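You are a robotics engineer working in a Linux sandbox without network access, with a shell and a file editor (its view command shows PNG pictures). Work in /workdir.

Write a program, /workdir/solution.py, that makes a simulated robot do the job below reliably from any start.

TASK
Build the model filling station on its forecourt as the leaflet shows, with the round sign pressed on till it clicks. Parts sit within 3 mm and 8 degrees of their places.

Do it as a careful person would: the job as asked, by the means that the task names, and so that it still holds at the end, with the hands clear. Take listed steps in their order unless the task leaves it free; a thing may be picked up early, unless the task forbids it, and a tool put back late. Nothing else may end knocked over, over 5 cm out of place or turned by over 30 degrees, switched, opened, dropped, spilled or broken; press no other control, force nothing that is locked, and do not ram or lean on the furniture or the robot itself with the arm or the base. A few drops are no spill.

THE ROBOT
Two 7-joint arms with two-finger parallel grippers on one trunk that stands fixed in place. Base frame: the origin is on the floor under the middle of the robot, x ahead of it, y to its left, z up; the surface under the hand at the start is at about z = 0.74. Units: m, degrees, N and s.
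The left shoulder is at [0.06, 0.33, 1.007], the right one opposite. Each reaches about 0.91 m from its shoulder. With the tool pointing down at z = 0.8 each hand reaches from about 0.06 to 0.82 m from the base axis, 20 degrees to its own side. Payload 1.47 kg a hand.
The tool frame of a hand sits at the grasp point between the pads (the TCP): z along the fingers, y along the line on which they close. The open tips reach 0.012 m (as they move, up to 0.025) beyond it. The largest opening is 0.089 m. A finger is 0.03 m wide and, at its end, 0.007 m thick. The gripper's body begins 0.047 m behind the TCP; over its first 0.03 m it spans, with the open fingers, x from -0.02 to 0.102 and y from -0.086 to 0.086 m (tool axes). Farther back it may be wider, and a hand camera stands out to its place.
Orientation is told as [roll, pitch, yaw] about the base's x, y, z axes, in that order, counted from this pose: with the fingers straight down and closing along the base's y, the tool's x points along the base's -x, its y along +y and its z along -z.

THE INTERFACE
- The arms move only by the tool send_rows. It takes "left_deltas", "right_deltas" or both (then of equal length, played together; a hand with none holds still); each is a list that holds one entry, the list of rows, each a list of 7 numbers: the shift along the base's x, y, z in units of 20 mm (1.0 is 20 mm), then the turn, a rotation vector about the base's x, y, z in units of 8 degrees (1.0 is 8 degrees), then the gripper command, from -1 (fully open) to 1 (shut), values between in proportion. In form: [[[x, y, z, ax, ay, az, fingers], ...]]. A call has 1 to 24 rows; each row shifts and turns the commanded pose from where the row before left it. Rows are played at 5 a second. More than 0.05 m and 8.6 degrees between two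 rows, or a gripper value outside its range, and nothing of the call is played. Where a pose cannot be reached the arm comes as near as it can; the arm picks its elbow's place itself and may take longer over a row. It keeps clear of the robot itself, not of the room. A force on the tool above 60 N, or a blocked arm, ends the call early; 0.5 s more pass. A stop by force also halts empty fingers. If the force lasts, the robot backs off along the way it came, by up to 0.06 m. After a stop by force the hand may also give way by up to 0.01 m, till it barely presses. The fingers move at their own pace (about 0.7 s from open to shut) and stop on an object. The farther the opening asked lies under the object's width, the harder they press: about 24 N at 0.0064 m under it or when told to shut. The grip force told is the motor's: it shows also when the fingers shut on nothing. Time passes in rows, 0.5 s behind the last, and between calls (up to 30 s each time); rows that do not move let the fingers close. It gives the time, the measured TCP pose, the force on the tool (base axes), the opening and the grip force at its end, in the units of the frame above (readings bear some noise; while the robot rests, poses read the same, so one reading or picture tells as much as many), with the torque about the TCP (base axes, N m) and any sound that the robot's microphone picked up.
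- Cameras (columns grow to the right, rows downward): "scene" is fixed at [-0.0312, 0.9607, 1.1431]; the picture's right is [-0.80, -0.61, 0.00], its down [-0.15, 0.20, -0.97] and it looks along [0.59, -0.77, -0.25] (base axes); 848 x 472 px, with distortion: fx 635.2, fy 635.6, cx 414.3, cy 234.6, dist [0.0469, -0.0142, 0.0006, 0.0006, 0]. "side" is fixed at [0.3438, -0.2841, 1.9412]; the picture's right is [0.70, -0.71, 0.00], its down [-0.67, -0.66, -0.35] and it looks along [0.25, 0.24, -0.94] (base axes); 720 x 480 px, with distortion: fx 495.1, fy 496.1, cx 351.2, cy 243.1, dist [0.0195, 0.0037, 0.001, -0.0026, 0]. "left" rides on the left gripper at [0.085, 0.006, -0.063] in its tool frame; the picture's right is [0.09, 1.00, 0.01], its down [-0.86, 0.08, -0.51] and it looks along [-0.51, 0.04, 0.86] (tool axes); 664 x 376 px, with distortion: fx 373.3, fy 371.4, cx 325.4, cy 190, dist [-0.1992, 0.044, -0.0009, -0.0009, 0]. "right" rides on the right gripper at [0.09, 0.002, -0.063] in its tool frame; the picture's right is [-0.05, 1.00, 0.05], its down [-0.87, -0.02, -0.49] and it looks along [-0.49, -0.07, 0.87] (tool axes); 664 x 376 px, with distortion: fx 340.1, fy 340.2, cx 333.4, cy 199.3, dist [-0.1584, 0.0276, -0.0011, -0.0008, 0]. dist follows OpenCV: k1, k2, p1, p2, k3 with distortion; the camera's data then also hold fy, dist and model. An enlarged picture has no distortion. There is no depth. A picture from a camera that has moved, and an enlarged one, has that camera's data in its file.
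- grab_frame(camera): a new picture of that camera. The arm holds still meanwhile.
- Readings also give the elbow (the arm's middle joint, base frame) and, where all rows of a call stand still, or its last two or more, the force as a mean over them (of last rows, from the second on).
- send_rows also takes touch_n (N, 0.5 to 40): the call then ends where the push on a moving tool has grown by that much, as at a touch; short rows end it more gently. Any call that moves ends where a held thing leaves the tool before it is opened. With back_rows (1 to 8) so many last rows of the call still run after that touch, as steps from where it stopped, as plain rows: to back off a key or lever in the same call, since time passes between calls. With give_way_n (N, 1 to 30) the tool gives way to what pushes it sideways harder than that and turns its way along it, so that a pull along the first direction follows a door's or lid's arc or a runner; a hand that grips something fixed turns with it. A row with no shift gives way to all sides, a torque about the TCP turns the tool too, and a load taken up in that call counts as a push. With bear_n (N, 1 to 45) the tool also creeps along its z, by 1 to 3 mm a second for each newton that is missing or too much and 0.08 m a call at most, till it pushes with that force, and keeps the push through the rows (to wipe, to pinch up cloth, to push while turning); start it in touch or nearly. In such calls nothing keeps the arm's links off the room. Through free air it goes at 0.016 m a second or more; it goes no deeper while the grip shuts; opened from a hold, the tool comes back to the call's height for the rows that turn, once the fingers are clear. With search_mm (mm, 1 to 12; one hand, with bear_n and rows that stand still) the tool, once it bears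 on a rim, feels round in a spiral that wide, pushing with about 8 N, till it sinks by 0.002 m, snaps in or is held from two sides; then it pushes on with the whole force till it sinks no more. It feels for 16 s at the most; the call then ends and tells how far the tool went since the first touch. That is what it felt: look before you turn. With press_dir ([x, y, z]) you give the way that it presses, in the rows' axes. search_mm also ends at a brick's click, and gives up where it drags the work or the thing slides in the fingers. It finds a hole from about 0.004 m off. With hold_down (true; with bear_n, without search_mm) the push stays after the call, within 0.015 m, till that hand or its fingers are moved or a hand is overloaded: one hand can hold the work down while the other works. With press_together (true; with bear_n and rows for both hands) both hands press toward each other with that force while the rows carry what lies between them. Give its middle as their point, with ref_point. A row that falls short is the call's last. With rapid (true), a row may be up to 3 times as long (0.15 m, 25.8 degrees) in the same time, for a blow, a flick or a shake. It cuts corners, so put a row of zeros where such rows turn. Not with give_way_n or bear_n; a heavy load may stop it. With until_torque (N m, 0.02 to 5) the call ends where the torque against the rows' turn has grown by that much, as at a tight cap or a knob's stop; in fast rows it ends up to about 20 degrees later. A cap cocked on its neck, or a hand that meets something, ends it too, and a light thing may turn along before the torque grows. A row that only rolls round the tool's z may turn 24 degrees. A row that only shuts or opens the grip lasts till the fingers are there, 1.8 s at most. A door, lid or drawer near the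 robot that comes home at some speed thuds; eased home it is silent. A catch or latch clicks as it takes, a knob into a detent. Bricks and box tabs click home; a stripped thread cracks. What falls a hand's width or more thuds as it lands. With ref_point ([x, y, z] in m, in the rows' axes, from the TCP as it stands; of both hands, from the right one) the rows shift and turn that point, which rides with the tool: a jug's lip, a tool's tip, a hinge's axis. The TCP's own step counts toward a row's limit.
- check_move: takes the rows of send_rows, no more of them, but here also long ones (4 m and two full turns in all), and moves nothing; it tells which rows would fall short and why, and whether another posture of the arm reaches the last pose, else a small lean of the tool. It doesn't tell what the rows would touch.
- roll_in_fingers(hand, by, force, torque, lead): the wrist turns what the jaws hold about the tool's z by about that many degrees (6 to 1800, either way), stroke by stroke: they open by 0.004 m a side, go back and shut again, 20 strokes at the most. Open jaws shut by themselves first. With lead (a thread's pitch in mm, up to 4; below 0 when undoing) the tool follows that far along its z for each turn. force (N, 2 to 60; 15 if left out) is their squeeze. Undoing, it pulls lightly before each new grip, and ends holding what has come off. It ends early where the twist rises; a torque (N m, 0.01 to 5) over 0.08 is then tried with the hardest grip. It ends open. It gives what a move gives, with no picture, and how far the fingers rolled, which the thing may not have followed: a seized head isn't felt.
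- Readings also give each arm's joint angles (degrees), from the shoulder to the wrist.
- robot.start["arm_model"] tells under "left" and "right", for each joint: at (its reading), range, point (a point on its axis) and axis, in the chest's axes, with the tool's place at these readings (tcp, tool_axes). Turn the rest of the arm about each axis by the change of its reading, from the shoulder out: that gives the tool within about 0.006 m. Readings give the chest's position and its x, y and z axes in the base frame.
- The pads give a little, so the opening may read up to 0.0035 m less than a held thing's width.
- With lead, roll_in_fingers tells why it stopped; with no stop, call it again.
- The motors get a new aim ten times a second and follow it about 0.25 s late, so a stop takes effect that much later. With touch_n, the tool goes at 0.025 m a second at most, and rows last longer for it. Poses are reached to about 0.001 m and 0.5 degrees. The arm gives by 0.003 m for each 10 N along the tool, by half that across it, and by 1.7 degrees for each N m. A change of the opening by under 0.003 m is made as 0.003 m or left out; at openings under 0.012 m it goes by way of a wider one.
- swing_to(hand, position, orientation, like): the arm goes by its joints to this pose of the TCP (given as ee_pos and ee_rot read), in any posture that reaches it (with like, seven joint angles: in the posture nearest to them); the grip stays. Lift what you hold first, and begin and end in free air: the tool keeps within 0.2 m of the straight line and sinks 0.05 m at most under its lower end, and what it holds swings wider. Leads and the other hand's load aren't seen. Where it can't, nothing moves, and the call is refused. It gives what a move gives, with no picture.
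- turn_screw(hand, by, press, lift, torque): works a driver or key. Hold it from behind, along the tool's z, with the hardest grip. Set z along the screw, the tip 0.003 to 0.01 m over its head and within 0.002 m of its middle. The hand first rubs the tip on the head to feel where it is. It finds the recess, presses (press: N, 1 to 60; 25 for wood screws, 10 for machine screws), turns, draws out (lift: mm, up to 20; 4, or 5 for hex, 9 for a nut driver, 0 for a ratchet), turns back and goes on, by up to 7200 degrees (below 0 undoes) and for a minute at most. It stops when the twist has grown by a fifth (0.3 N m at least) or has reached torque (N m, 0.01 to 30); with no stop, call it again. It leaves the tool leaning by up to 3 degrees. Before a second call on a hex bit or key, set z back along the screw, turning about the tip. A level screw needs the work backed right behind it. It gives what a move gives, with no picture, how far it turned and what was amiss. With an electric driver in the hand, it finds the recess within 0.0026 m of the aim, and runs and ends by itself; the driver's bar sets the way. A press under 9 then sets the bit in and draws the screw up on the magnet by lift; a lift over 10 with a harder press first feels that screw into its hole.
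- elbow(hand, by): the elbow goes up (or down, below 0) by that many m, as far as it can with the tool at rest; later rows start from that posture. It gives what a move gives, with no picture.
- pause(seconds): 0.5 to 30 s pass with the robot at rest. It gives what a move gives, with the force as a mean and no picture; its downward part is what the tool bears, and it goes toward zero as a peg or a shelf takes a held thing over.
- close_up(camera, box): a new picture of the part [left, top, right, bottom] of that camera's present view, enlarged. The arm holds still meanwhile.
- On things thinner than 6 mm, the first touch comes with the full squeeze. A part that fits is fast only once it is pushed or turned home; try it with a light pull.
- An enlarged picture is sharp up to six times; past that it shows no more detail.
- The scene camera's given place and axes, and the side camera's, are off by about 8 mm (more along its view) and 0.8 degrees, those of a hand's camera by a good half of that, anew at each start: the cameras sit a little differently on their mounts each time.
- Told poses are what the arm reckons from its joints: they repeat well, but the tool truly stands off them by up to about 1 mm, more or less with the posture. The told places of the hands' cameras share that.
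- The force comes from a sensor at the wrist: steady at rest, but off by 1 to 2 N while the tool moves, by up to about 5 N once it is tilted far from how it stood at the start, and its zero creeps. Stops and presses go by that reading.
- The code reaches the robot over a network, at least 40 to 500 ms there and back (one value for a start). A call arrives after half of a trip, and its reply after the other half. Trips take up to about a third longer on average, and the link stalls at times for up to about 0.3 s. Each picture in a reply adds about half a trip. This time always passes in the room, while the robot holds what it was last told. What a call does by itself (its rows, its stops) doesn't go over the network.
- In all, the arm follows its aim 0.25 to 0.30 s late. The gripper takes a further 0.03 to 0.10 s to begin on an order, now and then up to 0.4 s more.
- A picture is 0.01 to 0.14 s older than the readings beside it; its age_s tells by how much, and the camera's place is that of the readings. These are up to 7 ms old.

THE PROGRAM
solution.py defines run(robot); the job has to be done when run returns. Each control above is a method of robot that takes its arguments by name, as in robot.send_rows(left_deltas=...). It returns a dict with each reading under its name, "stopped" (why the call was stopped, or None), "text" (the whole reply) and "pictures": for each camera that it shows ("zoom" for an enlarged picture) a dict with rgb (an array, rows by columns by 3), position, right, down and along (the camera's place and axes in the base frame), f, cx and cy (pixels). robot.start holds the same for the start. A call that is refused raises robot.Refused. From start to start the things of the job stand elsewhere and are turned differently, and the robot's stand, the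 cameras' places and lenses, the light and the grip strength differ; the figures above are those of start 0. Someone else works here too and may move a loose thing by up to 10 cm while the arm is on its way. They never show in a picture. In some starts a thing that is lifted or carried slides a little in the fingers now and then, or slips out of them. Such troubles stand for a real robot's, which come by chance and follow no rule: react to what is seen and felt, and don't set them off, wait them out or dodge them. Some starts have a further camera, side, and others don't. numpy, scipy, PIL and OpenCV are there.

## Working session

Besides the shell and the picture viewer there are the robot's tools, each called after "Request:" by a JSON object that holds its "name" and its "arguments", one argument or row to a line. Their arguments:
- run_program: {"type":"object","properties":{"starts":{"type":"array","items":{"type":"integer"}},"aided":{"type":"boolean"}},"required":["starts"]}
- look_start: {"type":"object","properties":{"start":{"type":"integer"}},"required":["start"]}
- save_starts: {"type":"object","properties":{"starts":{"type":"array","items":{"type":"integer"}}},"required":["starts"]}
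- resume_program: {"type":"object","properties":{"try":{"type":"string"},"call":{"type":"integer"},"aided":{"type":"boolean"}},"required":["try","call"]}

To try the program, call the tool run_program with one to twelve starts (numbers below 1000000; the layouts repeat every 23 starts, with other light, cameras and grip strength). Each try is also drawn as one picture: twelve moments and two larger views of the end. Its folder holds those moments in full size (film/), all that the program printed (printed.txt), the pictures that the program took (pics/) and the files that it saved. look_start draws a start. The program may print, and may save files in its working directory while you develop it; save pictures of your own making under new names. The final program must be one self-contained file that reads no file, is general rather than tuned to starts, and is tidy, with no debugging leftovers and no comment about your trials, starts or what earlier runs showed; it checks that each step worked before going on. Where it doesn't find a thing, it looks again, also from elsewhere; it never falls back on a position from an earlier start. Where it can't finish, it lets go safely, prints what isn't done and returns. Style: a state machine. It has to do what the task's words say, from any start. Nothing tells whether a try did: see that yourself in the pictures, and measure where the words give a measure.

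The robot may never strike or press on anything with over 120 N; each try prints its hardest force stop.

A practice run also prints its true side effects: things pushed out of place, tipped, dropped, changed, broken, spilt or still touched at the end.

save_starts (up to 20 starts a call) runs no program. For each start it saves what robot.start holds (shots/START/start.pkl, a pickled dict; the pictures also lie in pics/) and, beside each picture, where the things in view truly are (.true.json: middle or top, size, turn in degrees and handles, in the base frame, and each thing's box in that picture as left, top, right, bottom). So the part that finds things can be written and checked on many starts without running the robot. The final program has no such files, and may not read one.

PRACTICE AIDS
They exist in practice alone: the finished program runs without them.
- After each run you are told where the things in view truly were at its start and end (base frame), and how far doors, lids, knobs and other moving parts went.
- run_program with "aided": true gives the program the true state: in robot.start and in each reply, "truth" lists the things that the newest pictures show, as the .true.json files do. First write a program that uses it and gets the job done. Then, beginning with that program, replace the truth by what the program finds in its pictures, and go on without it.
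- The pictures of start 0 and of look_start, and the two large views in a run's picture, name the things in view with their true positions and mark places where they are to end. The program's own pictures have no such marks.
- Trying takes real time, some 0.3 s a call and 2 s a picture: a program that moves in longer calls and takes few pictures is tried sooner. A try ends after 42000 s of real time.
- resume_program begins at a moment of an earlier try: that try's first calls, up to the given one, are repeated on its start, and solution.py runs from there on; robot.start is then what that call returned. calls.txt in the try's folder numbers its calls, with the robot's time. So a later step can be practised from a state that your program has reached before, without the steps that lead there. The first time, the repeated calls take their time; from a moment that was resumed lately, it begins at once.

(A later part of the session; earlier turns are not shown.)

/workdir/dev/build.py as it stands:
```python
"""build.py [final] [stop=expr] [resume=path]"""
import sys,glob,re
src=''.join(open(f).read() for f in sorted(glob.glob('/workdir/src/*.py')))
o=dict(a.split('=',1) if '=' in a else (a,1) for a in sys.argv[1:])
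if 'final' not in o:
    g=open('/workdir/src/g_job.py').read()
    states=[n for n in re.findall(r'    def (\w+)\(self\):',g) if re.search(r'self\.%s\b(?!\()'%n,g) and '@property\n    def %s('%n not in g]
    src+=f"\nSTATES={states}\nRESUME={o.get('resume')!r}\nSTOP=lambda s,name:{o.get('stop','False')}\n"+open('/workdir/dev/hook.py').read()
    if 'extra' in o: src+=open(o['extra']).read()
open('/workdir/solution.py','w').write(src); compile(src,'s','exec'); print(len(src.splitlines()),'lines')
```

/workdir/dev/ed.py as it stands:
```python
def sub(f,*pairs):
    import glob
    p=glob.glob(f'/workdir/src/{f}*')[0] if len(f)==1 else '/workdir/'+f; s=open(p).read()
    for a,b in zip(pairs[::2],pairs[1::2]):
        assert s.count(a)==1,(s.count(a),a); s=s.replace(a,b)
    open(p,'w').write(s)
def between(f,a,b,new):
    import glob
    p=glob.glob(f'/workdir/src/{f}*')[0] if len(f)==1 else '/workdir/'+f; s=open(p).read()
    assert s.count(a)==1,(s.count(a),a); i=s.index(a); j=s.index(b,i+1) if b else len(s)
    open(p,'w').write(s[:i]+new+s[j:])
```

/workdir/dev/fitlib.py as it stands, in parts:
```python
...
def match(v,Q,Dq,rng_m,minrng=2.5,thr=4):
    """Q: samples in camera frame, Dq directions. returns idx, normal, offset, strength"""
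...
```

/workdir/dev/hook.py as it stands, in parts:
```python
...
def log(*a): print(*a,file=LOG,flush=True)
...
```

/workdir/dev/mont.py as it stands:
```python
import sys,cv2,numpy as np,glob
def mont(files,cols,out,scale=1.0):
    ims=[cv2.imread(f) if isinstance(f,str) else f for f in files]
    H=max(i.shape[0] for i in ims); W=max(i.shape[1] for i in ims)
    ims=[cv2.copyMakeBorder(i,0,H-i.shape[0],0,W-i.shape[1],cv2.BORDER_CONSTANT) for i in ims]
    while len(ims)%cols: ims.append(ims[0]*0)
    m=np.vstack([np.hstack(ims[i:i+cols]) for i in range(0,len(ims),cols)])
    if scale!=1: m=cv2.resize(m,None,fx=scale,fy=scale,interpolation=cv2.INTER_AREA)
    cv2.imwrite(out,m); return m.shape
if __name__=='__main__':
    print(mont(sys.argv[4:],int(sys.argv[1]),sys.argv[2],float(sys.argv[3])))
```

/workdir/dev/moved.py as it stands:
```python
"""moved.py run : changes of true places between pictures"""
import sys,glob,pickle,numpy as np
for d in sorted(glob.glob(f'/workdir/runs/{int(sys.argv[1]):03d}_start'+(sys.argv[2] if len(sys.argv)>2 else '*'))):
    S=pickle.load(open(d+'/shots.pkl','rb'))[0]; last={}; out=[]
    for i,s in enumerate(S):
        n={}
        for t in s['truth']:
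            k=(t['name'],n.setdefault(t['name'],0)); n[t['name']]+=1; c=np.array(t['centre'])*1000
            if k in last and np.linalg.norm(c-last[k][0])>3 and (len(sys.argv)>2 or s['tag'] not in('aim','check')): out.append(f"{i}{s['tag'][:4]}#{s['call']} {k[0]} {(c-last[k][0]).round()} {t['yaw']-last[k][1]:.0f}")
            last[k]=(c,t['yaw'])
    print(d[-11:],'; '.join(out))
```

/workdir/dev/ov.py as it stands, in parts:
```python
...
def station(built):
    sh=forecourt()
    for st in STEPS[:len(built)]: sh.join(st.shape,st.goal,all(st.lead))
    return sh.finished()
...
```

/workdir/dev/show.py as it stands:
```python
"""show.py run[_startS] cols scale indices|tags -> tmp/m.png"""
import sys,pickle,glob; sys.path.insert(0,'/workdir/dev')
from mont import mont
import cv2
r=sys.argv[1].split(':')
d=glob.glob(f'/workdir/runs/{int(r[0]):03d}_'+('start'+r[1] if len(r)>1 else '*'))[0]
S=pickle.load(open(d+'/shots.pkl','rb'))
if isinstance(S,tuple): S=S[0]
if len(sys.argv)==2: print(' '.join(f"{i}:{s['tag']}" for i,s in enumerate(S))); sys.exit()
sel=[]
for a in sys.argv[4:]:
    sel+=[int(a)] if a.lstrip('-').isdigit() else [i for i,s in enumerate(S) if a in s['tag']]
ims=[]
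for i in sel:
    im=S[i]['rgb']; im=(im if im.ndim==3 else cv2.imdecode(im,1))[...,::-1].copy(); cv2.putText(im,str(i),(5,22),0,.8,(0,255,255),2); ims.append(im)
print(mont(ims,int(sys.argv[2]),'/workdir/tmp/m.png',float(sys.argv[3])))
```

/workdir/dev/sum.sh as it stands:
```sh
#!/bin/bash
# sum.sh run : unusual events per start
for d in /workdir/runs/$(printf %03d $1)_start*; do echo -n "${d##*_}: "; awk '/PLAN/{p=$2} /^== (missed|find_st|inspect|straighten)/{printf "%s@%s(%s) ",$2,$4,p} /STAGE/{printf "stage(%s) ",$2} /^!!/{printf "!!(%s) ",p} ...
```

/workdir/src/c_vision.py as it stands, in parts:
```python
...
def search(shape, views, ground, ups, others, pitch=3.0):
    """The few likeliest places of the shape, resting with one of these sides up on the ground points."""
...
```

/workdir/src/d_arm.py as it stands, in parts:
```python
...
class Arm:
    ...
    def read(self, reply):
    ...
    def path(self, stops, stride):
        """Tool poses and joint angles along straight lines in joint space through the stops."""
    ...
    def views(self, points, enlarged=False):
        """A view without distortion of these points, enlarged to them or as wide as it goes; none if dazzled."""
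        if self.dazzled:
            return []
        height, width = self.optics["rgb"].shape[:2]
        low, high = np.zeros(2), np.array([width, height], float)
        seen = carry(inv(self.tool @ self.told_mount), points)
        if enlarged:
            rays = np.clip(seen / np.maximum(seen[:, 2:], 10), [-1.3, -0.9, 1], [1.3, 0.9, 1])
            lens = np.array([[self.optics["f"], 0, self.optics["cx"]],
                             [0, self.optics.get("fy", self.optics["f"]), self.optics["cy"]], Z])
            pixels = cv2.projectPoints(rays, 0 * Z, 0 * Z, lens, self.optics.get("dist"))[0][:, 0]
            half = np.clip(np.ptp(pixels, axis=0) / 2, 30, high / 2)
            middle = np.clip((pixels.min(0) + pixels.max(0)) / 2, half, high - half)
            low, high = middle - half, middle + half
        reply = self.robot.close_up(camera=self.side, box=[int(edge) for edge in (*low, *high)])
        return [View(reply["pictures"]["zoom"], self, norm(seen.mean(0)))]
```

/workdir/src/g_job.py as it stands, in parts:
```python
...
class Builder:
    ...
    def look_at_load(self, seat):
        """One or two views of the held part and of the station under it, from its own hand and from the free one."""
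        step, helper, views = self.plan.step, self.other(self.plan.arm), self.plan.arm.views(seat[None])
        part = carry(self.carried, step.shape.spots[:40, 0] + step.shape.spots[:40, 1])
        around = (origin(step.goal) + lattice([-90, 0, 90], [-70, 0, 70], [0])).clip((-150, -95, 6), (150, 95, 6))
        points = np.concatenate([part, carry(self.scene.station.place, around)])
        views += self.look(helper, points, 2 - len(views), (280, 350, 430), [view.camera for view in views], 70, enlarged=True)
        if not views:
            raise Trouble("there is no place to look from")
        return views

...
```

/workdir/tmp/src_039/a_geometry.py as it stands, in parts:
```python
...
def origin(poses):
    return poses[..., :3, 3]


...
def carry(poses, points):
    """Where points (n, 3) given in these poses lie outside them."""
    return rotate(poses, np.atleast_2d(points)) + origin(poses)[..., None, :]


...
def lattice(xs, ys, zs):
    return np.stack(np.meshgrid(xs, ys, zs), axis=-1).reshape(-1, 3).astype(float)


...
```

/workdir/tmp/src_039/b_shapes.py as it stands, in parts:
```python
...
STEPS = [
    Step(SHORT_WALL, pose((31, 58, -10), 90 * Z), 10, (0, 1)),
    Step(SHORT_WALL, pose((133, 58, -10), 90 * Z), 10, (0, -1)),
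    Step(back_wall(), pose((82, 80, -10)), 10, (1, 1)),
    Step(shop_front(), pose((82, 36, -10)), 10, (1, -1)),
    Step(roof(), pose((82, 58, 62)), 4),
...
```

```bash
cd /workdir && export OMP_NUM_THREADS=1 && dev/sum.sh 43; grep -n -B9 '^!!' runs/043_start2364/log.txt | cut -c1-170;  grep -n -B12 -A12 '^!!.*red pump' runs/043_start88/log.txt | cut -c1-170; python3 dev/moved.py 43 2364 | tr ';' '\n' | grep -i roof
```

```text
start2327: inspect@625(taxi) 
start2342: missed@228(shop) missed@239(shop) stage(canopy) inspect@512(canopy) stage(taxi) stage(taxi) inspect@708(taxi) 
start2364: !!(roof) stage(red) stage(taxi) inspect@722(taxi) 
start88: !!(red) stage(red) !!(red) !!(green) stage(green) stage(green) stage(green) stage(green) stage(canopy) stage(canopy) inspect@875(sign) stage(taxi) stage(taxi) inspect@992(taxi) 
375-== approach call 246 real 785
376-   #247 t457.2 send_rows r 1  F [0.1, 0.4, -0.1] w 66.8  
377-   #248 t459.4 swing_to r 0  dj 0 dp 0.9 w 66.8  
378-   #249 t461.4 swing_to r 0  dj 0 dp 0.6 w 66.8  
379-   picture 61 right
380-   locate roof [61] 0.81 [0.4, 0.1, 0.1] [0.0, -0.1, -0.1]
381-== take call 250 real 792
382-   #251 t462.6 send_rows r 1  F [0.0, 0.6, 0.0] w 66.8  
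383-   #252 t466.2 send_rows r 16 {'touch_n': 4} F [-0.1, 1.5, 0.6] w 66.8 stopped in row 15 (right hand): the force on the tool changed by as much as was asked; the comm
384:!! Trouble('the hand met something on its way to the roof')
562-   locate red pump [75, 76] 0.09 [0.4, -0.7, 1.3] [-0.2, -0.5, 0.5]
563-   locate red pump [75, 76] 0.04 [3.2, 0.2, 12.0] [-0.0, 29.7, -0.1]
564-   locate red pump [75, 76] 0.04 [0.6, -1.1, 12.4] [0.0, -3.1, -0.1]
565-   locate red pump [75, 76] 0.04 [3.9, -0.5, 13.1] [-0.1, 0.1, 0.1]
566-   locate red pump [75, 76] 0.06 [5.5, -0.7, 4.2] [0.1, 30.0, 0.2]
567-   locate red pump [75, 76] 0.09 [0.5, 0.4, 2.5] [-0.2, 14.2, 0.5]
568-   locate red pump [75, 76] 0.09 [0.8, 0.7, 2.9] [0.1, -0.3, 0.1]
569-   locate red pump [75, 76] 0.09 [0.5, -0.6, 1.4] [-0.0, -15.1, 0.2]
570-   locate red pump [75, 76] 0.09 [0.8, 0.7, 2.8] [0.2, -30.2, -0.1]
571-   locate red pump [75, 76] 0.03 [-4.6, -1.4, -11.5] [0.4, 11.8, 0.2]
572-   locate red pump [75, 76] 0.03 [-3.7, 3.1, -6.2] [0.2, -2.9, -0.0]
573-   locate red pump [75, 76] 0.03 [-5.4, -1.1, -11.3] [-0.1, -16.5, 0.1]
574:!! Trouble('the red pump is not to be seen in the hand')
575-== recover call 370 real 1171
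576-   #371 t738.5 send_rows r 1  off [1.3, -0.7, 16.0] [-0.0, -0.1, 0.1] F [4.3, -0.8, 0.1] w 13.9  
577-== retry call 371 real 1175
578-== aim call 371 real 1175
579-   #372 t745.1 send_rows l 11  F [0.0, 0.5, 0.5] w 9.9  
580-   #373 t747.0 swing_to l 0  dj 0 dp 0.6 w 9.9  
581-   #374 t748.9 swing_to l 0  dj 0 dp 0.5 w 9.9  
582-   #375 t750.8 swing_to l 0  dj 1 dp 0.9 w 9.9  
583-   #376 t753.0 swing_to l 0  dj 3 dp 0.6 w 9.9  
584-   #377 t755.2 swing_to l 0  dj 0 dp 0.4 w 9.9  
585-   picture 77 left
586-   #379 t764.2 swing_to l 0  dj 1 dp 0.7 w 9.9  
 62surv#258 shop roof [ -6. -41.   0.] 0
 82aim#317 shop roof [-42. 373.  97.] 52
 84chec#329 shop roof [ -1.  -1. -19.] 0
```

```bash
cd /workdir && export OMP_NUM_THREADS=1 && awk '/^== choose/{c=$4} /PLAN/{print c,$0} /^!!/{print} /^     (red|green) pump/{print}' runs/043_start88/log.txt | cut -c1-130 | grep -v wall | head -50; python3 dev/show.py 43:88 4 0.6 75 76 77 78
```

```text
     green pump 0.71 [689.1, 256.5, 742.0] [0.7, 0.3, 139.5] 
     red pump 0.69 [693.1, 164.0, 742.3] [-0.6, -0.1, -29.4] 
196    PLAN shop front right w8.0 tilt 40/40 [-5.6, 0.0, 76.7] [180.0, -40.0, 0.0] 
234    PLAN roof right w57.0 tilt 10/10 [-14.6, -0.0, 27.7] [180.0, -10.0, 0.0] 
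     green pump 0.63 [689.3, 256.8, 741.4] [0.2, 0.3, 138.4] 
     red pump 0.45 [693.3, 164.2, 742.1] [0.2, -0.5, -30.3]
271    PLAN red pump left w20.0 tilt 40/40 [0.0, 5.7, 63.9] [180.0, -40.0, -90.0] 
!! Trouble('stopped (left hand): the held thing left the tool; the commanded pose is now the measured one')
     green pump 0.65 [689.2, 256.6, 741.9] [-0.1, 0.0, 139.3] 
     green pump 0.65 [689.2, 256.6, 741.9] [-0.1, 0.0, 139.3] 
     red pump 0.64 [748.8, -80.3, 767.6] [-112.9, -87.3, -16.0]
     red pump 0.72 [749.0, -80.1, 767.6] [-114.6, -86.6, -14.0]
341    PLAN red pump right w14.0 tilt 29/30 [27.1, 0.0, 37.0] [0.0, -60.0, 0.0] STAGE
!! Trouble('the red pump is not to be seen in the hand')
     red pump 0.64 [537.0, -124.1, 752.4] [23.7, -89.7, 89.7]
385    PLAN red pump right w14.0 tilt 20/70 [-20.6, 0.0, 47.5] [180.0, -70.0, 0.0] 
     green pump 0.74 [689.1, 256.5, 741.9] [-0.1, 0.3, 138.8]
425    PLAN green pump left w20.0 tilt 20/20 [0.0, -1.8, 67.2] [180.0, -20.0, -90.0] 
!! Trouble('stopped in row 5 (left hand): the held thing left the tool; the commanded pose is now the measured one')
     green pump 0.48 [701.5, 270.6, 748.7] [90.2, 0.3, 147.3]
     green pump 0.63 [701.7, 270.5, 748.3] [89.3, 0.4, 147.6]
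485    PLAN green pump left w20.0 tilt 1/0 [-0.0, 22.0, 29.0] [90.0, 90.0, 0.0] STAGE
     green pump 0.66 [723.5, 311.9, 748.7] [89.9, -0.3, -66.7]
512    PLAN green pump left w20.0 tilt 0/0 [-0.0, 22.0, 29.0] [90.0, 90.0, 0.0] STAGE
     green pump 0.58 [742.6, 309.4, 748.6] [89.8, 0.8, -66.7]
536    PLAN green pump left w20.0 tilt 1/0 [-0.0, 22.0, 29.0] [90.0, 90.0, 0.0] STAGE
     green pump 0.57 [551.1, -98.9, 748.8] [90.3, -0.3, -6.0]
562    PLAN green pump right w20.0 tilt 50/40 [-0.0, 22.6, 49.8] [-180.0, 40.0, 90.0] STAGE
     green pump 0.70 [555.3, -65.0, 741.9] [-0.0, 0.2, -158.2]
599    PLAN green pump right w20.0 tilt 30/30 [0.0, 3.0, 67.1] [180.0, -30.0, -90.0] 
638    PLAN column right w12.0 tilt 20/20 [-9.6, -0.0, 68.3] [180.0, -20.0, 0.0] 
682    PLAN column left w12.0 tilt 20/20 [0.0, -4.9, 92.7] [180.0, -20.0, -90.0] 
719    PLAN canopy left w54.0 tilt 39/40 [35.7, 0.0, 32.4] [180.0, -40.0, 180.0] STAGE
749    PLAN canopy left w54.0 tilt 10/10 [-33.3, 0.0, 27.2] [180.0, -10.0, 0.0] STAGE
779    PLAN canopy right w54.0 tilt 0/0 [-41.0, 0.0, 24.5] [180.0, 0.0, 180.0] 
811    PLAN pole left w12.0 tilt 30/30 [0.0, -1.6, 107.3] [180.0, 30.0, 90.0] 
850    PLAN sign left w44.0 tilt 25/69 [0.5, 25.9, 29.9] [-132.7, -58.6, -132.7] 
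892    PLAN taxi right w42.2 tilt 50/50 [44.2, 0.0, 31.8] [180.0, -50.0, 180.0] STAGE
925    PLAN taxi right w42.2 tilt 0/0 [-11.0, -0.0, 28.7] [180.0, 0.0, 0.0] STAGE
957    PLAN taxi right w42.2 tilt 60/60 [-55.0, 0.0, 35.4] [180.0, -60.0, 0.0] 
(226, 1594, 3)
```

View /workdir/tmp/m.png

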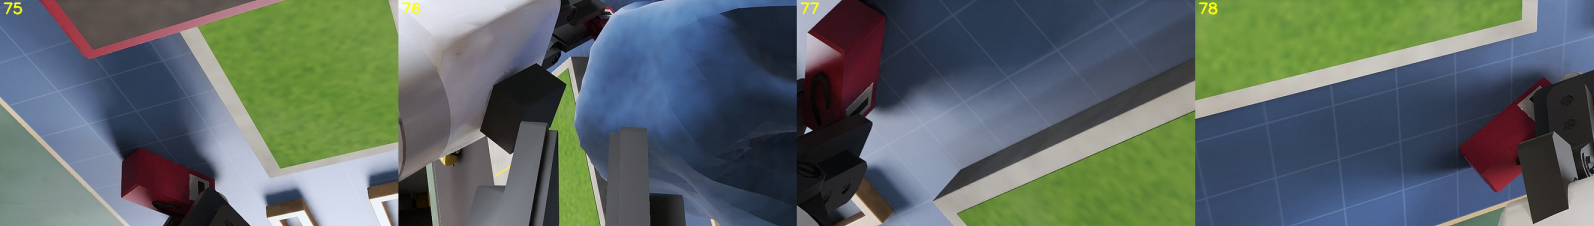

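```bash
cd /workdir && cat > tmp/ed1.py <<'E'
import sys; sys.path.insert(0,'/workdir/dev')
from ed import *
sub('g','''        part = carry(self.carried, step.shape.spots[:40, 0] + step.shape.spots[:40, 1])
        around = (origin(step.goal) + lattice([-90, 0, 90], [-70, 0, 70], [0])).clip((-150, -95, 6), (150, 95, 6))
        points = np.concatenate([part, carry(self.scene.station.place, around)])
''','''        points = carry(self.carried, step.shape.spots[:40, 0] + step.shape.spots[:40, 1])
        if step in STEPS:
            around = (origin(step.goal) + lattice([-90, 0, 90], [-70, 0, 70], [0])).clip((-150, -95, 6), (150, 95, 6))
            points = np.concatenate([points, carry(self.scene.station.place, around)])
''')
sub('d','np.ptp(pixels, axis=0) / 2, 30','np.ptp(pixels, axis=0) / 2 + 8, 45')
E
python3 tmp/ed1.py; python3 dev/build.py "stop=s.setbacks>8"
```

```text
2177 lines
```

Request:
{"name": "run_program", "arguments": {
  "starts": [1012,1013,1014,1015,1016]
}}

```text
start 1012: the program ran to its end; ended at 1509 s after 764 calls; force stops 0; side effects: none; picture: runs/044_start1012/film.png
truly, at the start (base frame, m): shop front middle [0.762, 0.267, 0.786], turned 94.0 degrees; long shop wall middle [0.657, 0.26, 0.786], turned -86.0 degrees; short shop wall middle [0.706, 0.304, 0.786], turned -176.0 degrees; short shop wall middle [0.726, 0.23, 0.786], turned -177.0 degrees; shop roof middle [0.545, 0.312, 0.757], turned 87.0 degrees; red fuel pump middle [0.668, -0.205, 0.777], turned 118.0 degrees; green fuel pump middle [0.674, -0.259, 0.777], turned -28.0 degrees; canopy column middle [0.785, -0.204, 0.798], turned 94.0 degrees; canopy column middle [0.781, -0.237, 0.798], turned 16.0 degrees; station canopy middle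 [0.605, -0.296, 0.754], turned 138.0 degrees; sign pole middle [0.81, -0.296, 0.798], turned 96.0 degrees; model taxi middle [0.406, 0.304, 0.756], turned -155.0 degrees; round sign middle [0.623, -0.224, 0.754], turned -103.0 degrees; plaster forecourt middle [0.626, -0.005, 0.758], turned -86.0 degrees; blue project board middle [0.656, -0.003, 0.75], turned -86.0 degrees
truly, at the end (base frame, m): shop front middle [0.666, -0.087, 0.792], turned -86.0 degrees; long shop wall middle [0.71, -0.083, 0.792], turned -86.0 degrees; short shop wall middle [0.685, -0.034, 0.792], turned -86.0 degrees; short shop wall middle [0.693, -0.136, 0.792], turned -86.0 degrees; shop roof middle [0.688, -0.085, 0.835], turned 94.0 degrees; red fuel pump middle [0.608, 0.052, 0.789], turned -86.0 degrees; green fuel pump middle [0.611, 0.012, 0.789], turned -86.0 degrees; canopy column middle [0.614, -0.028, 0.804], turned 4.0 degrees; canopy column middle [0.605, 0.091, 0.804], turned 95.0 degrees; station canopy middle [0.61, 0.031, 0.856], turned 94.0 degrees; sign pole middle [0.571, -0.13, 0.802], turned 95.0 degrees; model taxi middle [0.555, 0.027, 0.778], turned -85.0 degrees; round sign middle [0.571, -0.13, 0.872], turned 95.0 degrees
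The filling station is built.
goals shop fr 666,-85,792; long wa 710,-82,792; short w 684,-33,792; short w 692,-135,792; roof 688,-84,835; red pum 608,53,789; green p 611,13,789; column 605,93,804; column 613,-27,804; canopy 609,33,856; pole 571,-129,801; taxi 555,29,779; sign 571,-129,872; F [624.0, -6.3, 763.5]
robot 1508 s real 2256 s calls 763 pics 168 MB 632

start 1013: the program ran to its end; ended at 1383 s after 703 calls; force stops 0; side effects: none; picture: runs/044_start1013/film.png
truly, at the start (base frame, m): shop front middle [0.776, 0.312, 0.795], turned -82.0 degrees; long shop wall middle [0.672, 0.297, 0.795], turned -82.0 degrees; short shop wall middle [0.74, 0.332, 0.795], turned 178.0 degrees; short shop wall middle [0.701, 0.269, 0.795], turned -178.0 degrees; shop roof middle [0.495, 0.004, 0.761], turned 82.0 degrees; red fuel pump middle [0.734, -0.154, 0.787], turned 33.0 degrees; green fuel pump middle [0.747, -0.217, 0.787], turned -78.0 degrees; canopy column middle [0.844, -0.185, 0.808], turned -101.0 degrees; canopy column middle [0.842, -0.212, 0.808], turned -83.0 degrees; station canopy middle [0.588, -0.219, 0.763], turned 125.0 degrees; sign pole middle [0.833, -0.252, 0.807], turned -97.0 degrees; model taxi middle [0.545, 0.316, 0.774], turned -3.0 degrees; round sign middle [0.725, -0.269, 0.764], turned -92.0 degrees; plaster forecourt middle [0.661, 0.03, 0.767], turned -82.0 degrees
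truly, at the end (base frame, m): shop front middle [0.709, -0.046, 0.801], turned -82.0 degrees; long shop wall middle [0.752, -0.04, 0.801], turned -82.0 degrees; short shop wall middle [0.724, 0.007, 0.801], turned 98.0 degrees; short shop wall middle [0.738, -0.094, 0.801], turned -82.0 degrees; shop roof middle [0.73, -0.044, 0.845], turned -82.0 degrees; red fuel pump middle [0.641, 0.087, 0.799], turned 98.0 degrees; green fuel pump middle [0.646, 0.048, 0.799], turned 98.0 degrees; canopy column middle [0.652, 0.008, 0.814], turned -172.0 degrees; canopy column middle [0.635, 0.127, 0.814], turned -82.0 degrees; station canopy middle [0.643, 0.067, 0.865], turned 98.0 degrees; sign pole middle [0.616, -0.096, 0.811], turned -82.0 degrees; model taxi middle [0.59, 0.06, 0.788], turned -82.0 degrees; round sign middle [0.616, -0.096, 0.882], turned 98.0 degrees
bring: stopped (right hand): the held thing left the tool; the commanded pose is now the measured one
The filling station is built.
goals shop fr 708,-46,802; long wa 752,-40,802; short w 723,7,802; short w 737,-94,802; roof 730,-43,845; red pum 641,88,799; green p 646,48,799; column 635,127,814; column 652,8,814; canopy 643,68,866; pole 616,-96,811; taxi 590,60,789; sign 616,-96,882; F [661.0, 29.8, 773.6]
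robot 1383 s real 2041 s calls 703 pics 168 MB 634

start 1014: the program ran to its end; ended at 1996 s after 1034 calls; force stops 0; side effects: none; picture: runs/044_start1014/film.png
truly, at the start (base frame, m): shop front middle [0.843, 0.241, 0.789], turned 82.0 degrees; long shop wall middle [0.739, 0.256, 0.789], turned 82.0 degrees; short shop wall middle [0.796, 0.288, 0.789], turned 172.0 degrees; short shop wall middle [0.759, 0.209, 0.789], turned 162.0 degrees; shop roof middle [0.664, 0.282, 0.76], turned 89.0 degrees; red fuel pump middle [0.647, -0.265, 0.78], turned 63.0 degrees; green fuel pump middle [0.663, -0.235, 0.78], turned -177.0 degrees; canopy column middle [0.768, -0.196, 0.801], turned -117.0 degrees; canopy column middle [0.733, -0.281, 0.801], turned 92.0 degrees; station canopy middle [0.466, -0.241, 0.755], turned -153.0 degrees; sign pole middle [0.73, -0.333, 0.801], turned 93.0 degrees; model taxi middle [0.58, 0.331, 0.768], turned 44.0 degrees; round sign middle [0.61, -0.299, 0.757], turned -158.0 degrees; plaster forecourt middle [0.653, 0.003, 0.761], turned -98.0 degrees; blue project board middle [0.682, -0.001, 0.753], turned -98.0 degrees
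truly, at the end (base frame, m): shop front middle [0.675, -0.083, 0.795], turned -98.0 degrees; long shop wall middle [0.719, -0.09, 0.795], turned 82.0 degrees; short shop wall middle [0.705, -0.036, 0.795], turned 82.0 degrees; short shop wall middle [0.691, -0.137, 0.795], turned 82.0 degrees; shop roof middle [0.698, -0.086, 0.838], turned 82.0 degrees; red fuel pump middle [0.648, 0.064, 0.792], turned -99.0 degrees; green fuel pump middle [0.642, 0.025, 0.792], turned -98.0 degrees; canopy column middle [0.637, -0.015, 0.807], turned 172.0 degrees; canopy column middle [0.654, 0.104, 0.807], turned 82.0 degrees; station canopy middle [0.645, 0.044, 0.859], turned 82.0 degrees; sign pole middle [0.573, -0.105, 0.805], turned -98.0 degrees; model taxi middle [0.593, 0.052, 0.782], turned -98.0 degrees; round sign middle [0.573, -0.105, 0.876], turned 81.0 degrees
take: stopped in row 5 (left hand): the held thing left the tool; the commanded pose is now the measured one
take: stopped in row 6 (left hand): the held thing left the tool; the commanded pose is now the measured one
bring: stopped (right hand): the held thing left the tool; the commanded pose is now the measured one
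take: stopped in row 6 (right hand): the held thing left the tool; the commanded pose is now the measured one
bring: stopped (right hand): the held thing left the tool; the commanded pose is now the measured one
The filling station is built.
goals shop fr 675,-83,795; long wa 719,-89,795; short w 704,-35,795; short w 689,-136,795; roof 697,-86,838; red pum 648,65,792; green p 642,25,792; column 654,104,807; column 636,-14,807; canopy 645,45,859; pole 573,-104,805; taxi 592,53,783; sign 573,-104,875; F [651.2, 3.6, 766.9]
robot 1996 s real 3081 s calls 1034 pics 256 MB 673

start 1015: the program ran to its end; ended at 2001 s after 985 calls; force stops 0; side effects: fuelstop taxi on the floor; picture: runs/044_start1015/film.png
truly, at the start (base frame, m): shop front middle [0.779, 0.364, 0.788], turned -85.0 degrees; long shop wall middle [0.674, 0.355, 0.788], turned -85.0 degrees; short shop wall middle [0.7, 0.398, 0.788], turned 177.0 degrees; short shop wall middle [0.705, 0.307, 0.788], turned 174.0 degrees; shop roof middle [0.611, 0.343, 0.759], turned -98.0 degrees; red fuel pump middle [0.721, -0.193, 0.779], turned -86.0 degrees; green fuel pump middle [0.7, -0.094, 0.779], turned -99.0 degrees; canopy column middle [0.792, -0.12, 0.8], turned -16.0 degrees; canopy column middle [0.797, -0.147, 0.8], turned 97.0 degrees; station canopy middle [0.631, -0.252, 0.756], turned -52.0 degrees; sign pole middle [0.83, -0.194, 0.8], turned 106.0 degrees; model taxi middle [0.474, 0.333, 0.762], turned 51.0 degrees; round sign middle [0.661, -0.126, 0.756], turned 2.0 degrees; plaster forecourt middle [0.648, 0.089, 0.76], turned -85.0 degrees; blue project board middle [0.678, 0.092, 0.752], turned -85.0 degrees
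truly, at the end (base frame, m): shop front middle [0.692, 0.011, 0.794], turned -85.0 degrees; long shop wall middle [0.736, 0.015, 0.794], turned 95.0 degrees; short shop wall middle [0.709, 0.064, 0.794], turned -85.0 degrees; short shop wall middle [0.719, -0.038, 0.794], turned -85.0 degrees; shop roof middle [0.714, 0.014, 0.837], turned -84.0 degrees; red fuel pump middle [0.63, 0.148, 0.791], turned -85.0 degrees; green fuel pump middle [0.635, 0.108, 0.791], turned -85.0 degrees; canopy column middle [0.627, 0.188, 0.806], turned -85.0 degrees; canopy column middle [0.638, 0.068, 0.806], turned -175.0 degrees; station canopy middle [0.633, 0.128, 0.858], turned -85.0 degrees; sign pole middle [0.597, -0.034, 0.804], turned 95.0 degrees; model taxi middle [0.117, 0.402, 0.023], turned -143.0 degrees; round sign middle [0.597, -0.034, 0.874], turned 95.0 degrees
bring: stopped in row 9 (left hand): the held thing left the tool; the commanded pose is now the measured one
bring: stopped (left hand): the held thing left the tool; the commanded pose is now the measured one
choose: the taxi is not to be seen
choose: the taxi is not to be seen
choose: the taxi is not to be seen
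choose: the taxi is not to be seen
choose: the taxi is not to be seen
choose: the taxi is not to be seen
Not done: taxi
goals shop fr 692,11,794; long wa 736,15,794; short w 709,64,794; short w 718,-38,794; roof 714,13,837; red pum 631,148,792; green p 635,108,792; column 627,188,806; column 638,68,806; canopy 633,128,858; pole 598,-34,804; taxi 579,123,782; sign 598,-34,874; F [648.4, 89.5, 766.2]
robot 2001 s real 3084 s calls 985 pics 270 MB 725

start 1016: the program ran to its end; ended at 1622 s after 857 calls; force stops 0; side effects: none; picture: runs/044_start1016/film.png
truly, at the start (base frame, m): shop front middle [0.588, -0.257, 0.779], turned -103.0 degrees; long shop wall middle [0.486, -0.233, 0.779], turned -103.0 degrees; short shop wall middle [0.554, -0.286, 0.779], turned 5.0 degrees; short shop wall middle [0.567, -0.197, 0.779], turned -24.0 degrees; shop roof middle [0.681, -0.367, 0.751], turned 79.0 degrees; red fuel pump middle [0.686, 0.245, 0.771], turned -105.0 degrees; green fuel pump middle [0.684, 0.206, 0.771], turned -163.0 degrees; canopy column middle [0.624, 0.227, 0.792], turned -14.0 degrees; canopy column middle [0.596, 0.26, 0.792], turned -166.0 degrees; station canopy middle [0.843, 0.276, 0.747], turned 11.0 degrees; sign pole middle [0.642, 0.327, 0.791], turned -101.0 degrees; model taxi middle [0.849, -0.268, 0.75], turned 53.0 degrees; round sign middle [0.685, 0.3, 0.748], turned -80.0 degrees; club t-shirt middle [0.4, 0.021, 0.77], its own corners (two of the hem, then the upper outer ends) [[0.424, 0.099, 0.735], [0.423, 0.017, 0.735], [0.301, 0.025, 0.736], [0.479, 0.064, 0.738]], the middle of its top edge [0.328, -0.058, 0.735], 17% lying open; model filling station leaflet middle [0.501, 0.407,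 0.866], turned 77.0 degrees; blue project board middle [0.667, -0.007, 0.743], turned 77.0 degrees
truly, at the end (base frame, m): shop front middle [0.68, 0.074, 0.785], turned 77.0 degrees; long shop wall middle [0.637, 0.085, 0.785], turned 77.0 degrees; short shop wall middle [0.67, 0.129, 0.785], turned 77.0 degrees; short shop wall middle [0.647, 0.03, 0.785], turned 77.0 degrees; shop roof middle [0.659, 0.079, 0.829], turned 77.0 degrees; red fuel pump middle [0.694, -0.075, 0.783], turned -103.0 degrees; green fuel pump middle [0.704, -0.035, 0.783], turned 77.0 degrees; canopy column middle [0.713, 0.004, 0.798], turned -13.0 degrees; canopy column middle [0.685, -0.113, 0.798], turned 167.0 degrees; station canopy middle [0.699, -0.054, 0.849], turned 77.0 degrees; sign pole middle [0.784, 0.087, 0.795], turned -103.0 degrees; model taxi middle [0.751, -0.067, 0.772], turned 77.0 degrees; round sign middle [0.784, 0.087, 0.866], turned 77.0 degrees; model filling station leaflet middle [0.501, 0.407, 0.866], turned 77.0 degrees
bring: stopped in row 4 (left hand): the held thing left the tool; the commanded pose is now the measured one
bring: stopped in row 6 (right hand): the held thing left the tool; the commanded pose is now the measured one
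The filling station is built.
goals shop fr 680,74,785; long wa 637,84,785; short w 647,29,785; short w 671,128,785; roof 659,79,828; red pum 694,-76,782; green p 704,-37,782; column 685,-115,797; column 713,2,797; canopy 699,-56,849; pole 784,86,795; taxi 752,-69,773; sign 784,86,865; F [696.5, -14.6, 756.9]
robot 1622 s real 2451 s calls 857 pics 202 MB 676
```

```bash
cd /workdir && export OMP_NUM_THREADS=1 && dev/sum.sh 44; for s in 1013 1014 1015 1016; do echo "-- $s"; awk '/PLAN/{p=$0} /^   #/{a=b;b=c;c=$0} /^!!.*left the tool/{print p; print substr(b,1,80); print substr(c,1,90)}' runs/044_start$s/log.txt; done
```

```text
start1012: missed@320(red) missed@373(green) missed@384(green) missed@402(green) inspect@591(canopy) stage(taxi) inspect@747(taxi) 
start1013: !!(column) stage(taxi) inspect@688(taxi) 
start1014: !!(short) !!(short) stage(long) stage(shop) !!(shop) missed@497(shop) !!(roof) !!(red) inspect@1018(taxi) 
start1015: !!(taxi) !!(taxi) !!(taxi) !!(taxi) !!(taxi) !!(taxi) !!(taxi) !!(taxi) 
start1016: !!(shop) !!(column) stage(canopy) inspect@841(taxi) 
-- 1013
   PLAN column right w12.0 tilt 31/30 [4.5, 0.0, 81.7] [180.0, -30.0, 180.0] 
   #418 t828.9 send_rows r 4  F [0.0, 0.8, -0.2] w 12.1  
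   #419 t831.1 swing_to r 0  dj 10 dp 24.4 w 0.0 stopped (right hand): the held thing left
-- 1014
   PLAN short wall left w8.0 tilt 30/30 [-2.9, 0.0, 97.0] [180.0, -30.0, 0.0] 
   #135 t271.0 send_rows l 1  F [-0.4, 0.4, 0.8] w 8.0  
   #136 t272.5 send_rows l 6  F [-0.5, 0.4, 0.7] w 0.0 stopped in row 5 (left hand): the h
   PLAN short wall left w8.0 tilt 30/30 [-2.9, 0.0, 97.0] [180.0, 30.0, 180.0] 
   #201 t405.4 send_rows l 1  F [-0.1, 0.8, 0.7] w 8.5  
   #202 t407.1 send_rows l 6  F [0.1, 0.7, 0.4] w 0.0 stopped in row 6 (left hand): the he
   PLAN shop front right w8.0 tilt 10/10 [10.4, 0.0, 65.9] [180.0, -10.0, 180.0] 
   #420 t851.4 send_rows r 4  F [-0.2, 0.1, -1.0] w 8.0  
   #421 t853.7 swing_to r 0  dj 1 dp 2.3 w 0.0 stopped (right hand): the held thing left t
   PLAN roof right w57.0 tilt 40/40 [29.5, 0.0, 27.4] [180.0, -40.0, 180.0] 
   #543 t1075.1 send_rows r 1  F [0.4, -0.6, 0.0] w 56.8  
   #544 t1077.3 send_rows r 6  F [0.0, -0.5, -0.4] w 37.5 stopped in row 6 (right hand): t
   PLAN red pump right w14.0 tilt 10/10 [-9.3, 0.0, 50.7] [180.0, -10.0, 180.0] 
   #644 t1271.3 send_rows r 8  F [-0.2, -0.1, -0.5] w 14.0  
   #645 t1273.4 swing_to r 0  dj 32 dp 62.0 w 0.0 stopped (right hand): the held thing lef
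-- 1015
   PLAN taxi left w42.2 tilt 60/60 [-55.0, 0.0, 35.4] [180.0, -60.0, 0.0] 
   #607 t1182.9 send_rows l 6  F [-0.7, 0.9, -0.6] w 41.9  
   #608 t1185.9 send_rows l 24  F [-0.2, 0.8, 0.4] w 0.0 stopped in row 9 (left hand): the
   PLAN taxi left w42.2 tilt 60/60 [-55.0, 0.0, 35.4] [180.0, -60.0, 0.0] 
   #671 t1304.0 send_rows l 19  F [-0.4, 0.5, -0.9] w 41.9  
   #672 t1306.8 swing_to l 0  dj 3 dp 6.4 w 0.0 stopped (left hand): the held thing left t
-- 1016
   PLAN shop front left w8.0 tilt 10/10 [-10.4, -0.0, 65.9] [180.0, -10.0, 0.0] 
   #266 t489.6 send_rows l 6  F [-0.4, -0.3, -1.0] w 8.0  
   #267 t491.4 send_rows l 4  F [-0.2, -0.2, -0.5] w 0.0 stopped in row 4 (left hand): the
   PLAN column right w12.0 tilt 30/30 [-8.5, -0.0, 82.7] [180.0, -30.0, 0.0] 
   #502 t935.3 swing_to r 0  dj 0 dp 0.8 w 12.2  
   #503 t938.1 send_rows r 10 {'touch_n': 6} F [2.3, 0.3, 0.2] w 0.0 stopped in row 6 (rig
```

```bash
cd /workdir && export OMP_NUM_THREADS=1 && cat > tmp/slips.py <<'E'
import glob,re,collections,sys
T=collections.Counter(); Sl=collections.Counter()
for d in sorted(glob.glob('/workdir/runs/*_start*')):
    n=d.split('/')[-1]
    if int(n[:3])<int(sys.argv[1]): continue
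    try: L=open(d+'/log.txt').read().split('\n')
    except Exception: continue
    takes=0; out=[]; part=None; st=None; t0=t=0
    for l in L:
        if 'PLAN' in l: part=l.split()[1]; 
        if l.startswith('== '): st=l.split()[1]
        if l.startswith('== take'): takes+=1; T[part]+=1
        m=re.match(r'   #\d+ t([\d.]+)',l)
        if m:
            tp,t=t,float(m[1])
            if st=='take': t0=tp
            if 'held thing left' in l: out.append(f'{part}:{st}+{t-t0:.0f}s'); Sl[part]+=1
    if takes>3: print(n[:3],n[9:],takes,*out,end=' | ')
print(); print({k:(Sl[k],T[k]) for k in T})
E
python3 tmp/slips.py 22; python3 - <<'E'
import re
L=open('/workdir/runs/044_start1015/log.txt').read().split('\n')
i=[k for k,l in enumerate(L) if 'PLAN taxi' in l]
for l in L[i[0]:i[1]+30]:
    if re.search('taxi|== |#(60[5-9]|66[89]|67[0-5]) ',l): print(l[:130])
E
```

```text
025 0 6 | 025 13 7 | 029 0 12 | 029 10 11 | 029 13 7 | 032 24 12 | 032 26 13 | 032 27 16 | 032 28 14 | 032 30 10 | 033 31 14 column:bring+9s | 033 32 15 | 033 34 15 taxi:bring+9s | 034 29 12 | 034 35 13 | 034 37 14 sign:bring+6s | 034 41 17 | 034 48 15 | 034 53 17 taxi:bring+4s | 035 52 13 | 035 58 13 | 035 61 16 | 035 62 13 | 035 63 16 roof:bring+3s roof:bring+4s | 036 47 16 taxi:bring+4s taxi:bring+30s | 036 50 15 | 036 56 13 | 036 59 13 | 036 65 16 | 039 66 15 | 039 67 14 | 039 68 15 | 039 73 16 | 043 2327 13 | 043 2342 16 | 043 2364 16 | 043 88 24 red:bring+11s green:bring+4s | 044 1012 15 | 044 1013 15 column:bring+6s | 044 1014 20 short:take+2s short:take+2s shop:bring+6s roof:take+2s red:bring+7s | 044 1015 14 taxi:bring+5s taxi:bring+10s | 044 1016 17 shop:bring+4s column:bring+10s | 
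{'short': (2, 95), 'long': (0, 47), 'shop': (2, 48), 'roof': (3, 46), 'red': (2, 47), 'green': (1, 49), 'column': (3, 81), 'canopy': (0, 51), 'pole': (0, 39), 'sign': (1, 47), 'taxi': (6, 57)}
   PLAN taxi left w42.2 tilt 67/60 [-55.0, 0.0, 35.4] [180.0, -60.0, 0.0] 
== approach call 587 real 1773
   locate taxi [133] 0.02 [4.1, 3.1, 0.1] [-0.1, 0.1, 6.0]
== choose call 593 real 1788
     taxi 0.73 [415.1, 373.2, 742.2] [0.3, -0.0, 54.1]
   PLAN taxi left w42.2 tilt 60/60 [-55.0, 0.0, 35.4] [180.0, -60.0, 0.0] 
== approach call 599 real 1802
   locate taxi [137] 0.79 [0.1, -0.4, 0.2] [-0.0, 0.0, -0.2]
== take call 603 real 1811
   #605 t1179.1 send_rows l 15 {'touch_n': 4} F [-0.3, 0.6, 0.6] w 51.8  
   #606 t1180.9 send_rows l 1  F [-0.6, 0.6, 0.5] w 41.9  
   #607 t1182.9 send_rows l 6  F [-0.7, 0.9, -0.6] w 41.9  
== bring call 607 real 1821
   #608 t1185.9 send_rows l 24  F [-0.2, 0.8, 0.4] w 0.0 stopped in row 9 (left hand): the held thing left the tool; the commanded
== recover call 608 real 1825
   #609 t1186.9 send_rows l 1  off [-266.2, -172.7, 69.8] [0.3, -0.3, 138.3] F [-0.9, -0.2, 0.5] w 0.0  
== survey call 612 real 1832
```

```bash
cd /workdir && export OMP_NUM_THREADS=1 && cat > tmp/inh.py <<'E'
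import glob,re,collections,sys
for d in sorted(glob.glob('/workdir/runs/*_start*')):
    n=d.split('/')[-1]
    if int(n[:3])<33: continue
    try: L=open(d+'/log.txt').read().split('\n')
    except Exception: continue
    out=[]; part=None; st=None; first=False; best=None
    for l in L:
        if 'PLAN' in l: part=l.split()[1]; plan=l
        if l.startswith('== '):
            if best:
                v=best[1]
                if part=='taxi' or max(abs(v[0]),abs(v[2]),abs(v[4])/1.5)>2: out.append(f"{part[:4]}{re.search(r'[[]([^,]*),',plan)[1] if part=='taxi' else ''}:{v[0]},{v[2]},{v[4]}°")
                best=None; first=False
            st=l.split()[1]
        if l.startswith('== take'): first=True
        if st=='aim' and first and l.startswith('   locate') and 'forecourt' not in l:
            m=re.search(r'\] (\d\.\d\d) (\[.*\]) (\[.*\])',l); c=(float(m[1]),eval(m[2])+eval(m[3]))
            if not best or c[0]>best[0]+.02: best=c
        if re.match(r'   #\d+ t',l) and 'held thing left' in l: out.append(f"{part[:4]}{re.search(r'[[]([^,]*),',plan)[1]}:SLIP")
    if out: print(n[9:],*out)
E
python3 tmp/inh.py
```

```text
31 gree:1.3,0.3,23.9° colu0.4:SLIP taxi-52.4:0.4,0.7,0.2°
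32 taxi11.0:-1.1,0.0,-1.0° taxi-52.4:-0.3,1.4,0.0°
34 taxi2.5:0.0,1.4,0.1° taxi-52.4:SLIP taxi-52.4:0.2,1.8,0.0°
29 long:8.5,5.2,-1.3° roof:1.0,2.2,0.8° red:-2.2,0.9,0.1° gree:4.8,-3.4,23.9°
35 taxi-52.4:0.2,0.5,0.1°
37 shop:-1.0,9.4,-0.5° cano:0.6,-0.9,4.1° sign0.0:SLIP taxi-52.4:-0.9,1.9,0.6°
41 red:0.6,-2.2,-4.8° sign:-2.4,4.6,-5.6° sign:-3.9,3.9,-0.3° sign:-0.5,3.7,0.6° taxi42.3:-0.9,0.2,0.2° taxi-52.4:0.3,0.5,0.1°
48 shor:-1.8,2.4,-0.4° colu:0.8,3.1,0.5° cano:0.6,0.1,3.4° taxi-52.4:-1.1,2.2,0.6°
53 shop:1.9,-2.2,-1.4° red:-3.2,1.6,-0.7° cano:0.9,-6.3,-5.5° sign:1.3,-2.2,-0.4° taxi14.4:SLIP taxi13.9:1.0,1.2,0.6° taxi-52.4:0.2,-0.4,-0.2°
52 long:-0.8,1.1,3.6° shop:-0.9,4.9,-2.5° pole:3.3,-7.0,0.2° taxi-52.4:-0.5,0.6,0.0°
58 pole:2.9,-0.2,-0.4° taxi-52.4:-0.4,0.6,0.3°
61 shor:-3.1,-0.9,-1.0° gree:4.2,0.4,34.0° taxi11.0:-0.4,0.5,-0.6° taxi-52.4:-1.4,0.3,-0.2°
62 taxi-52.4:-0.2,-0.3,-0.2°
63 shor:-0.4,3.5,1.3° shor:-0.1,-2.5,-0.2° roof-3.2:SLIP roof-14.0:SLIP taxi-0.0:-1.4,0.6,-0.3° taxi-52.4:-0.2,2.0,-3.0°
47 shor:-2.2,3.8,0.9° cano:-0.1,2.1,-3.8° taxi-0.0:-1.6,1.9,0.6° taxi-52.4:SLIP taxi5.3:-14.4,-4.7,0.1° taxi5.3:SLIP taxi-52.4:-0.1,1.4,0.1°
50 cano:-0.7,-2.1,0.3° taxi-52.4:-0.4,1.0,-2.7°
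56 shor:-1.8,2.1,-0.4° sign:1.0,-3.2,-1.1° taxi-52.4:0.1,0.5,-0.2°
59 long:-2.8,0.0,-0.0° taxi-52.4:0.7,0.1,-0.1°
65 shor:0.9,1.9,5.9° roof:-0.8,5.8,-3.5° gree:-1.1,2.5,-0.3° cano:-3.1,-0.6,-0.4° cano:2.2,-0.5,-0.1° cano:2.3,-1.0,0.3° pole:2.2,-1.6,0.6°
66 taxi-17.4:0.5,1.1,-0.1° taxi-52.4:-0.8,0.5,0.0°
67 shor:-1.0,1.4,-29.6° taxi-52.4:-0.1,1.1,0.0°
68 shor:0.5,-2.2,0.1° taxi-11.0:0.4,-0.2,-0.1° taxi-52.4:-0.2,0.8,-0.2°
73 red:0.5,2.6,-0.9° cano:0.2,-3.6,-0.8° taxi-55.0:0.5,-0.2,-0.2°
2327 taxi-50.0:-0.9,0.9,0.2°
2342 taxi38.1:-0.1,-0.1,0.2° taxi-11.0:-0.5,1.0,0.0° taxi-55.0:-1.2,1.0,0.3°
2364 pole:1.4,-5.3,0.3° taxi42.3:-0.9,0.9,-0.2° taxi-50.0:-0.9,-0.4,-0.0°
88 shor:1.7,-0.6,28.8° red0.0:SLIP red:2.2,0.8,-0.5° gree0.0:SLIP gree:0.1,2.4,-2.5° cano:-18.6,-12.2,-2.3° cano:1.3,-2.3,0.9° taxi44.2:0.3,-0.9,-0.3° taxi-11.0:-0.5,0.0,-0.1° taxi-55.0:0.0,1.4,-0.3°
1012 gree:4.2,-1.1,-8.1° taxi-2.5:0.3,0.5,-0.2° taxi-55.0:-0.8,1.4,0.4°
1013 shop:-2.1,5.7,-0.3° colu4.5:SLIP pole:0.8,-2.2,-1.0° taxi11.0:0.5,0.4,-0.6° taxi-55.0:-1.3,0.5,0.3°
1014 shor-2.9:SLIP shor-2.9:SLIP shop10.4:SLIP roof29.5:SLIP red-9.3:SLIP gree:0.2,3.8,-4.1° taxi-55.0:0.0,0.4,-0.3°
1015 taxi-55.0:SLIP taxi-55.0:SLIP
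1016 shop:-5.1,12.7,1.5° shop-10.4:SLIP colu-8.5:SLIP taxi-55.0:0.0,0.7,0.4°/workdir/tmp/inh.py:20: FutureWarning: Possible nested set at position 1
  if re.match(r'   #\d+ t',l) and 'held thing left' in l: out.append(f"{part[:4]}{re.search(r'[[]([^,]*),',plan)[1]}:SLIP")
```

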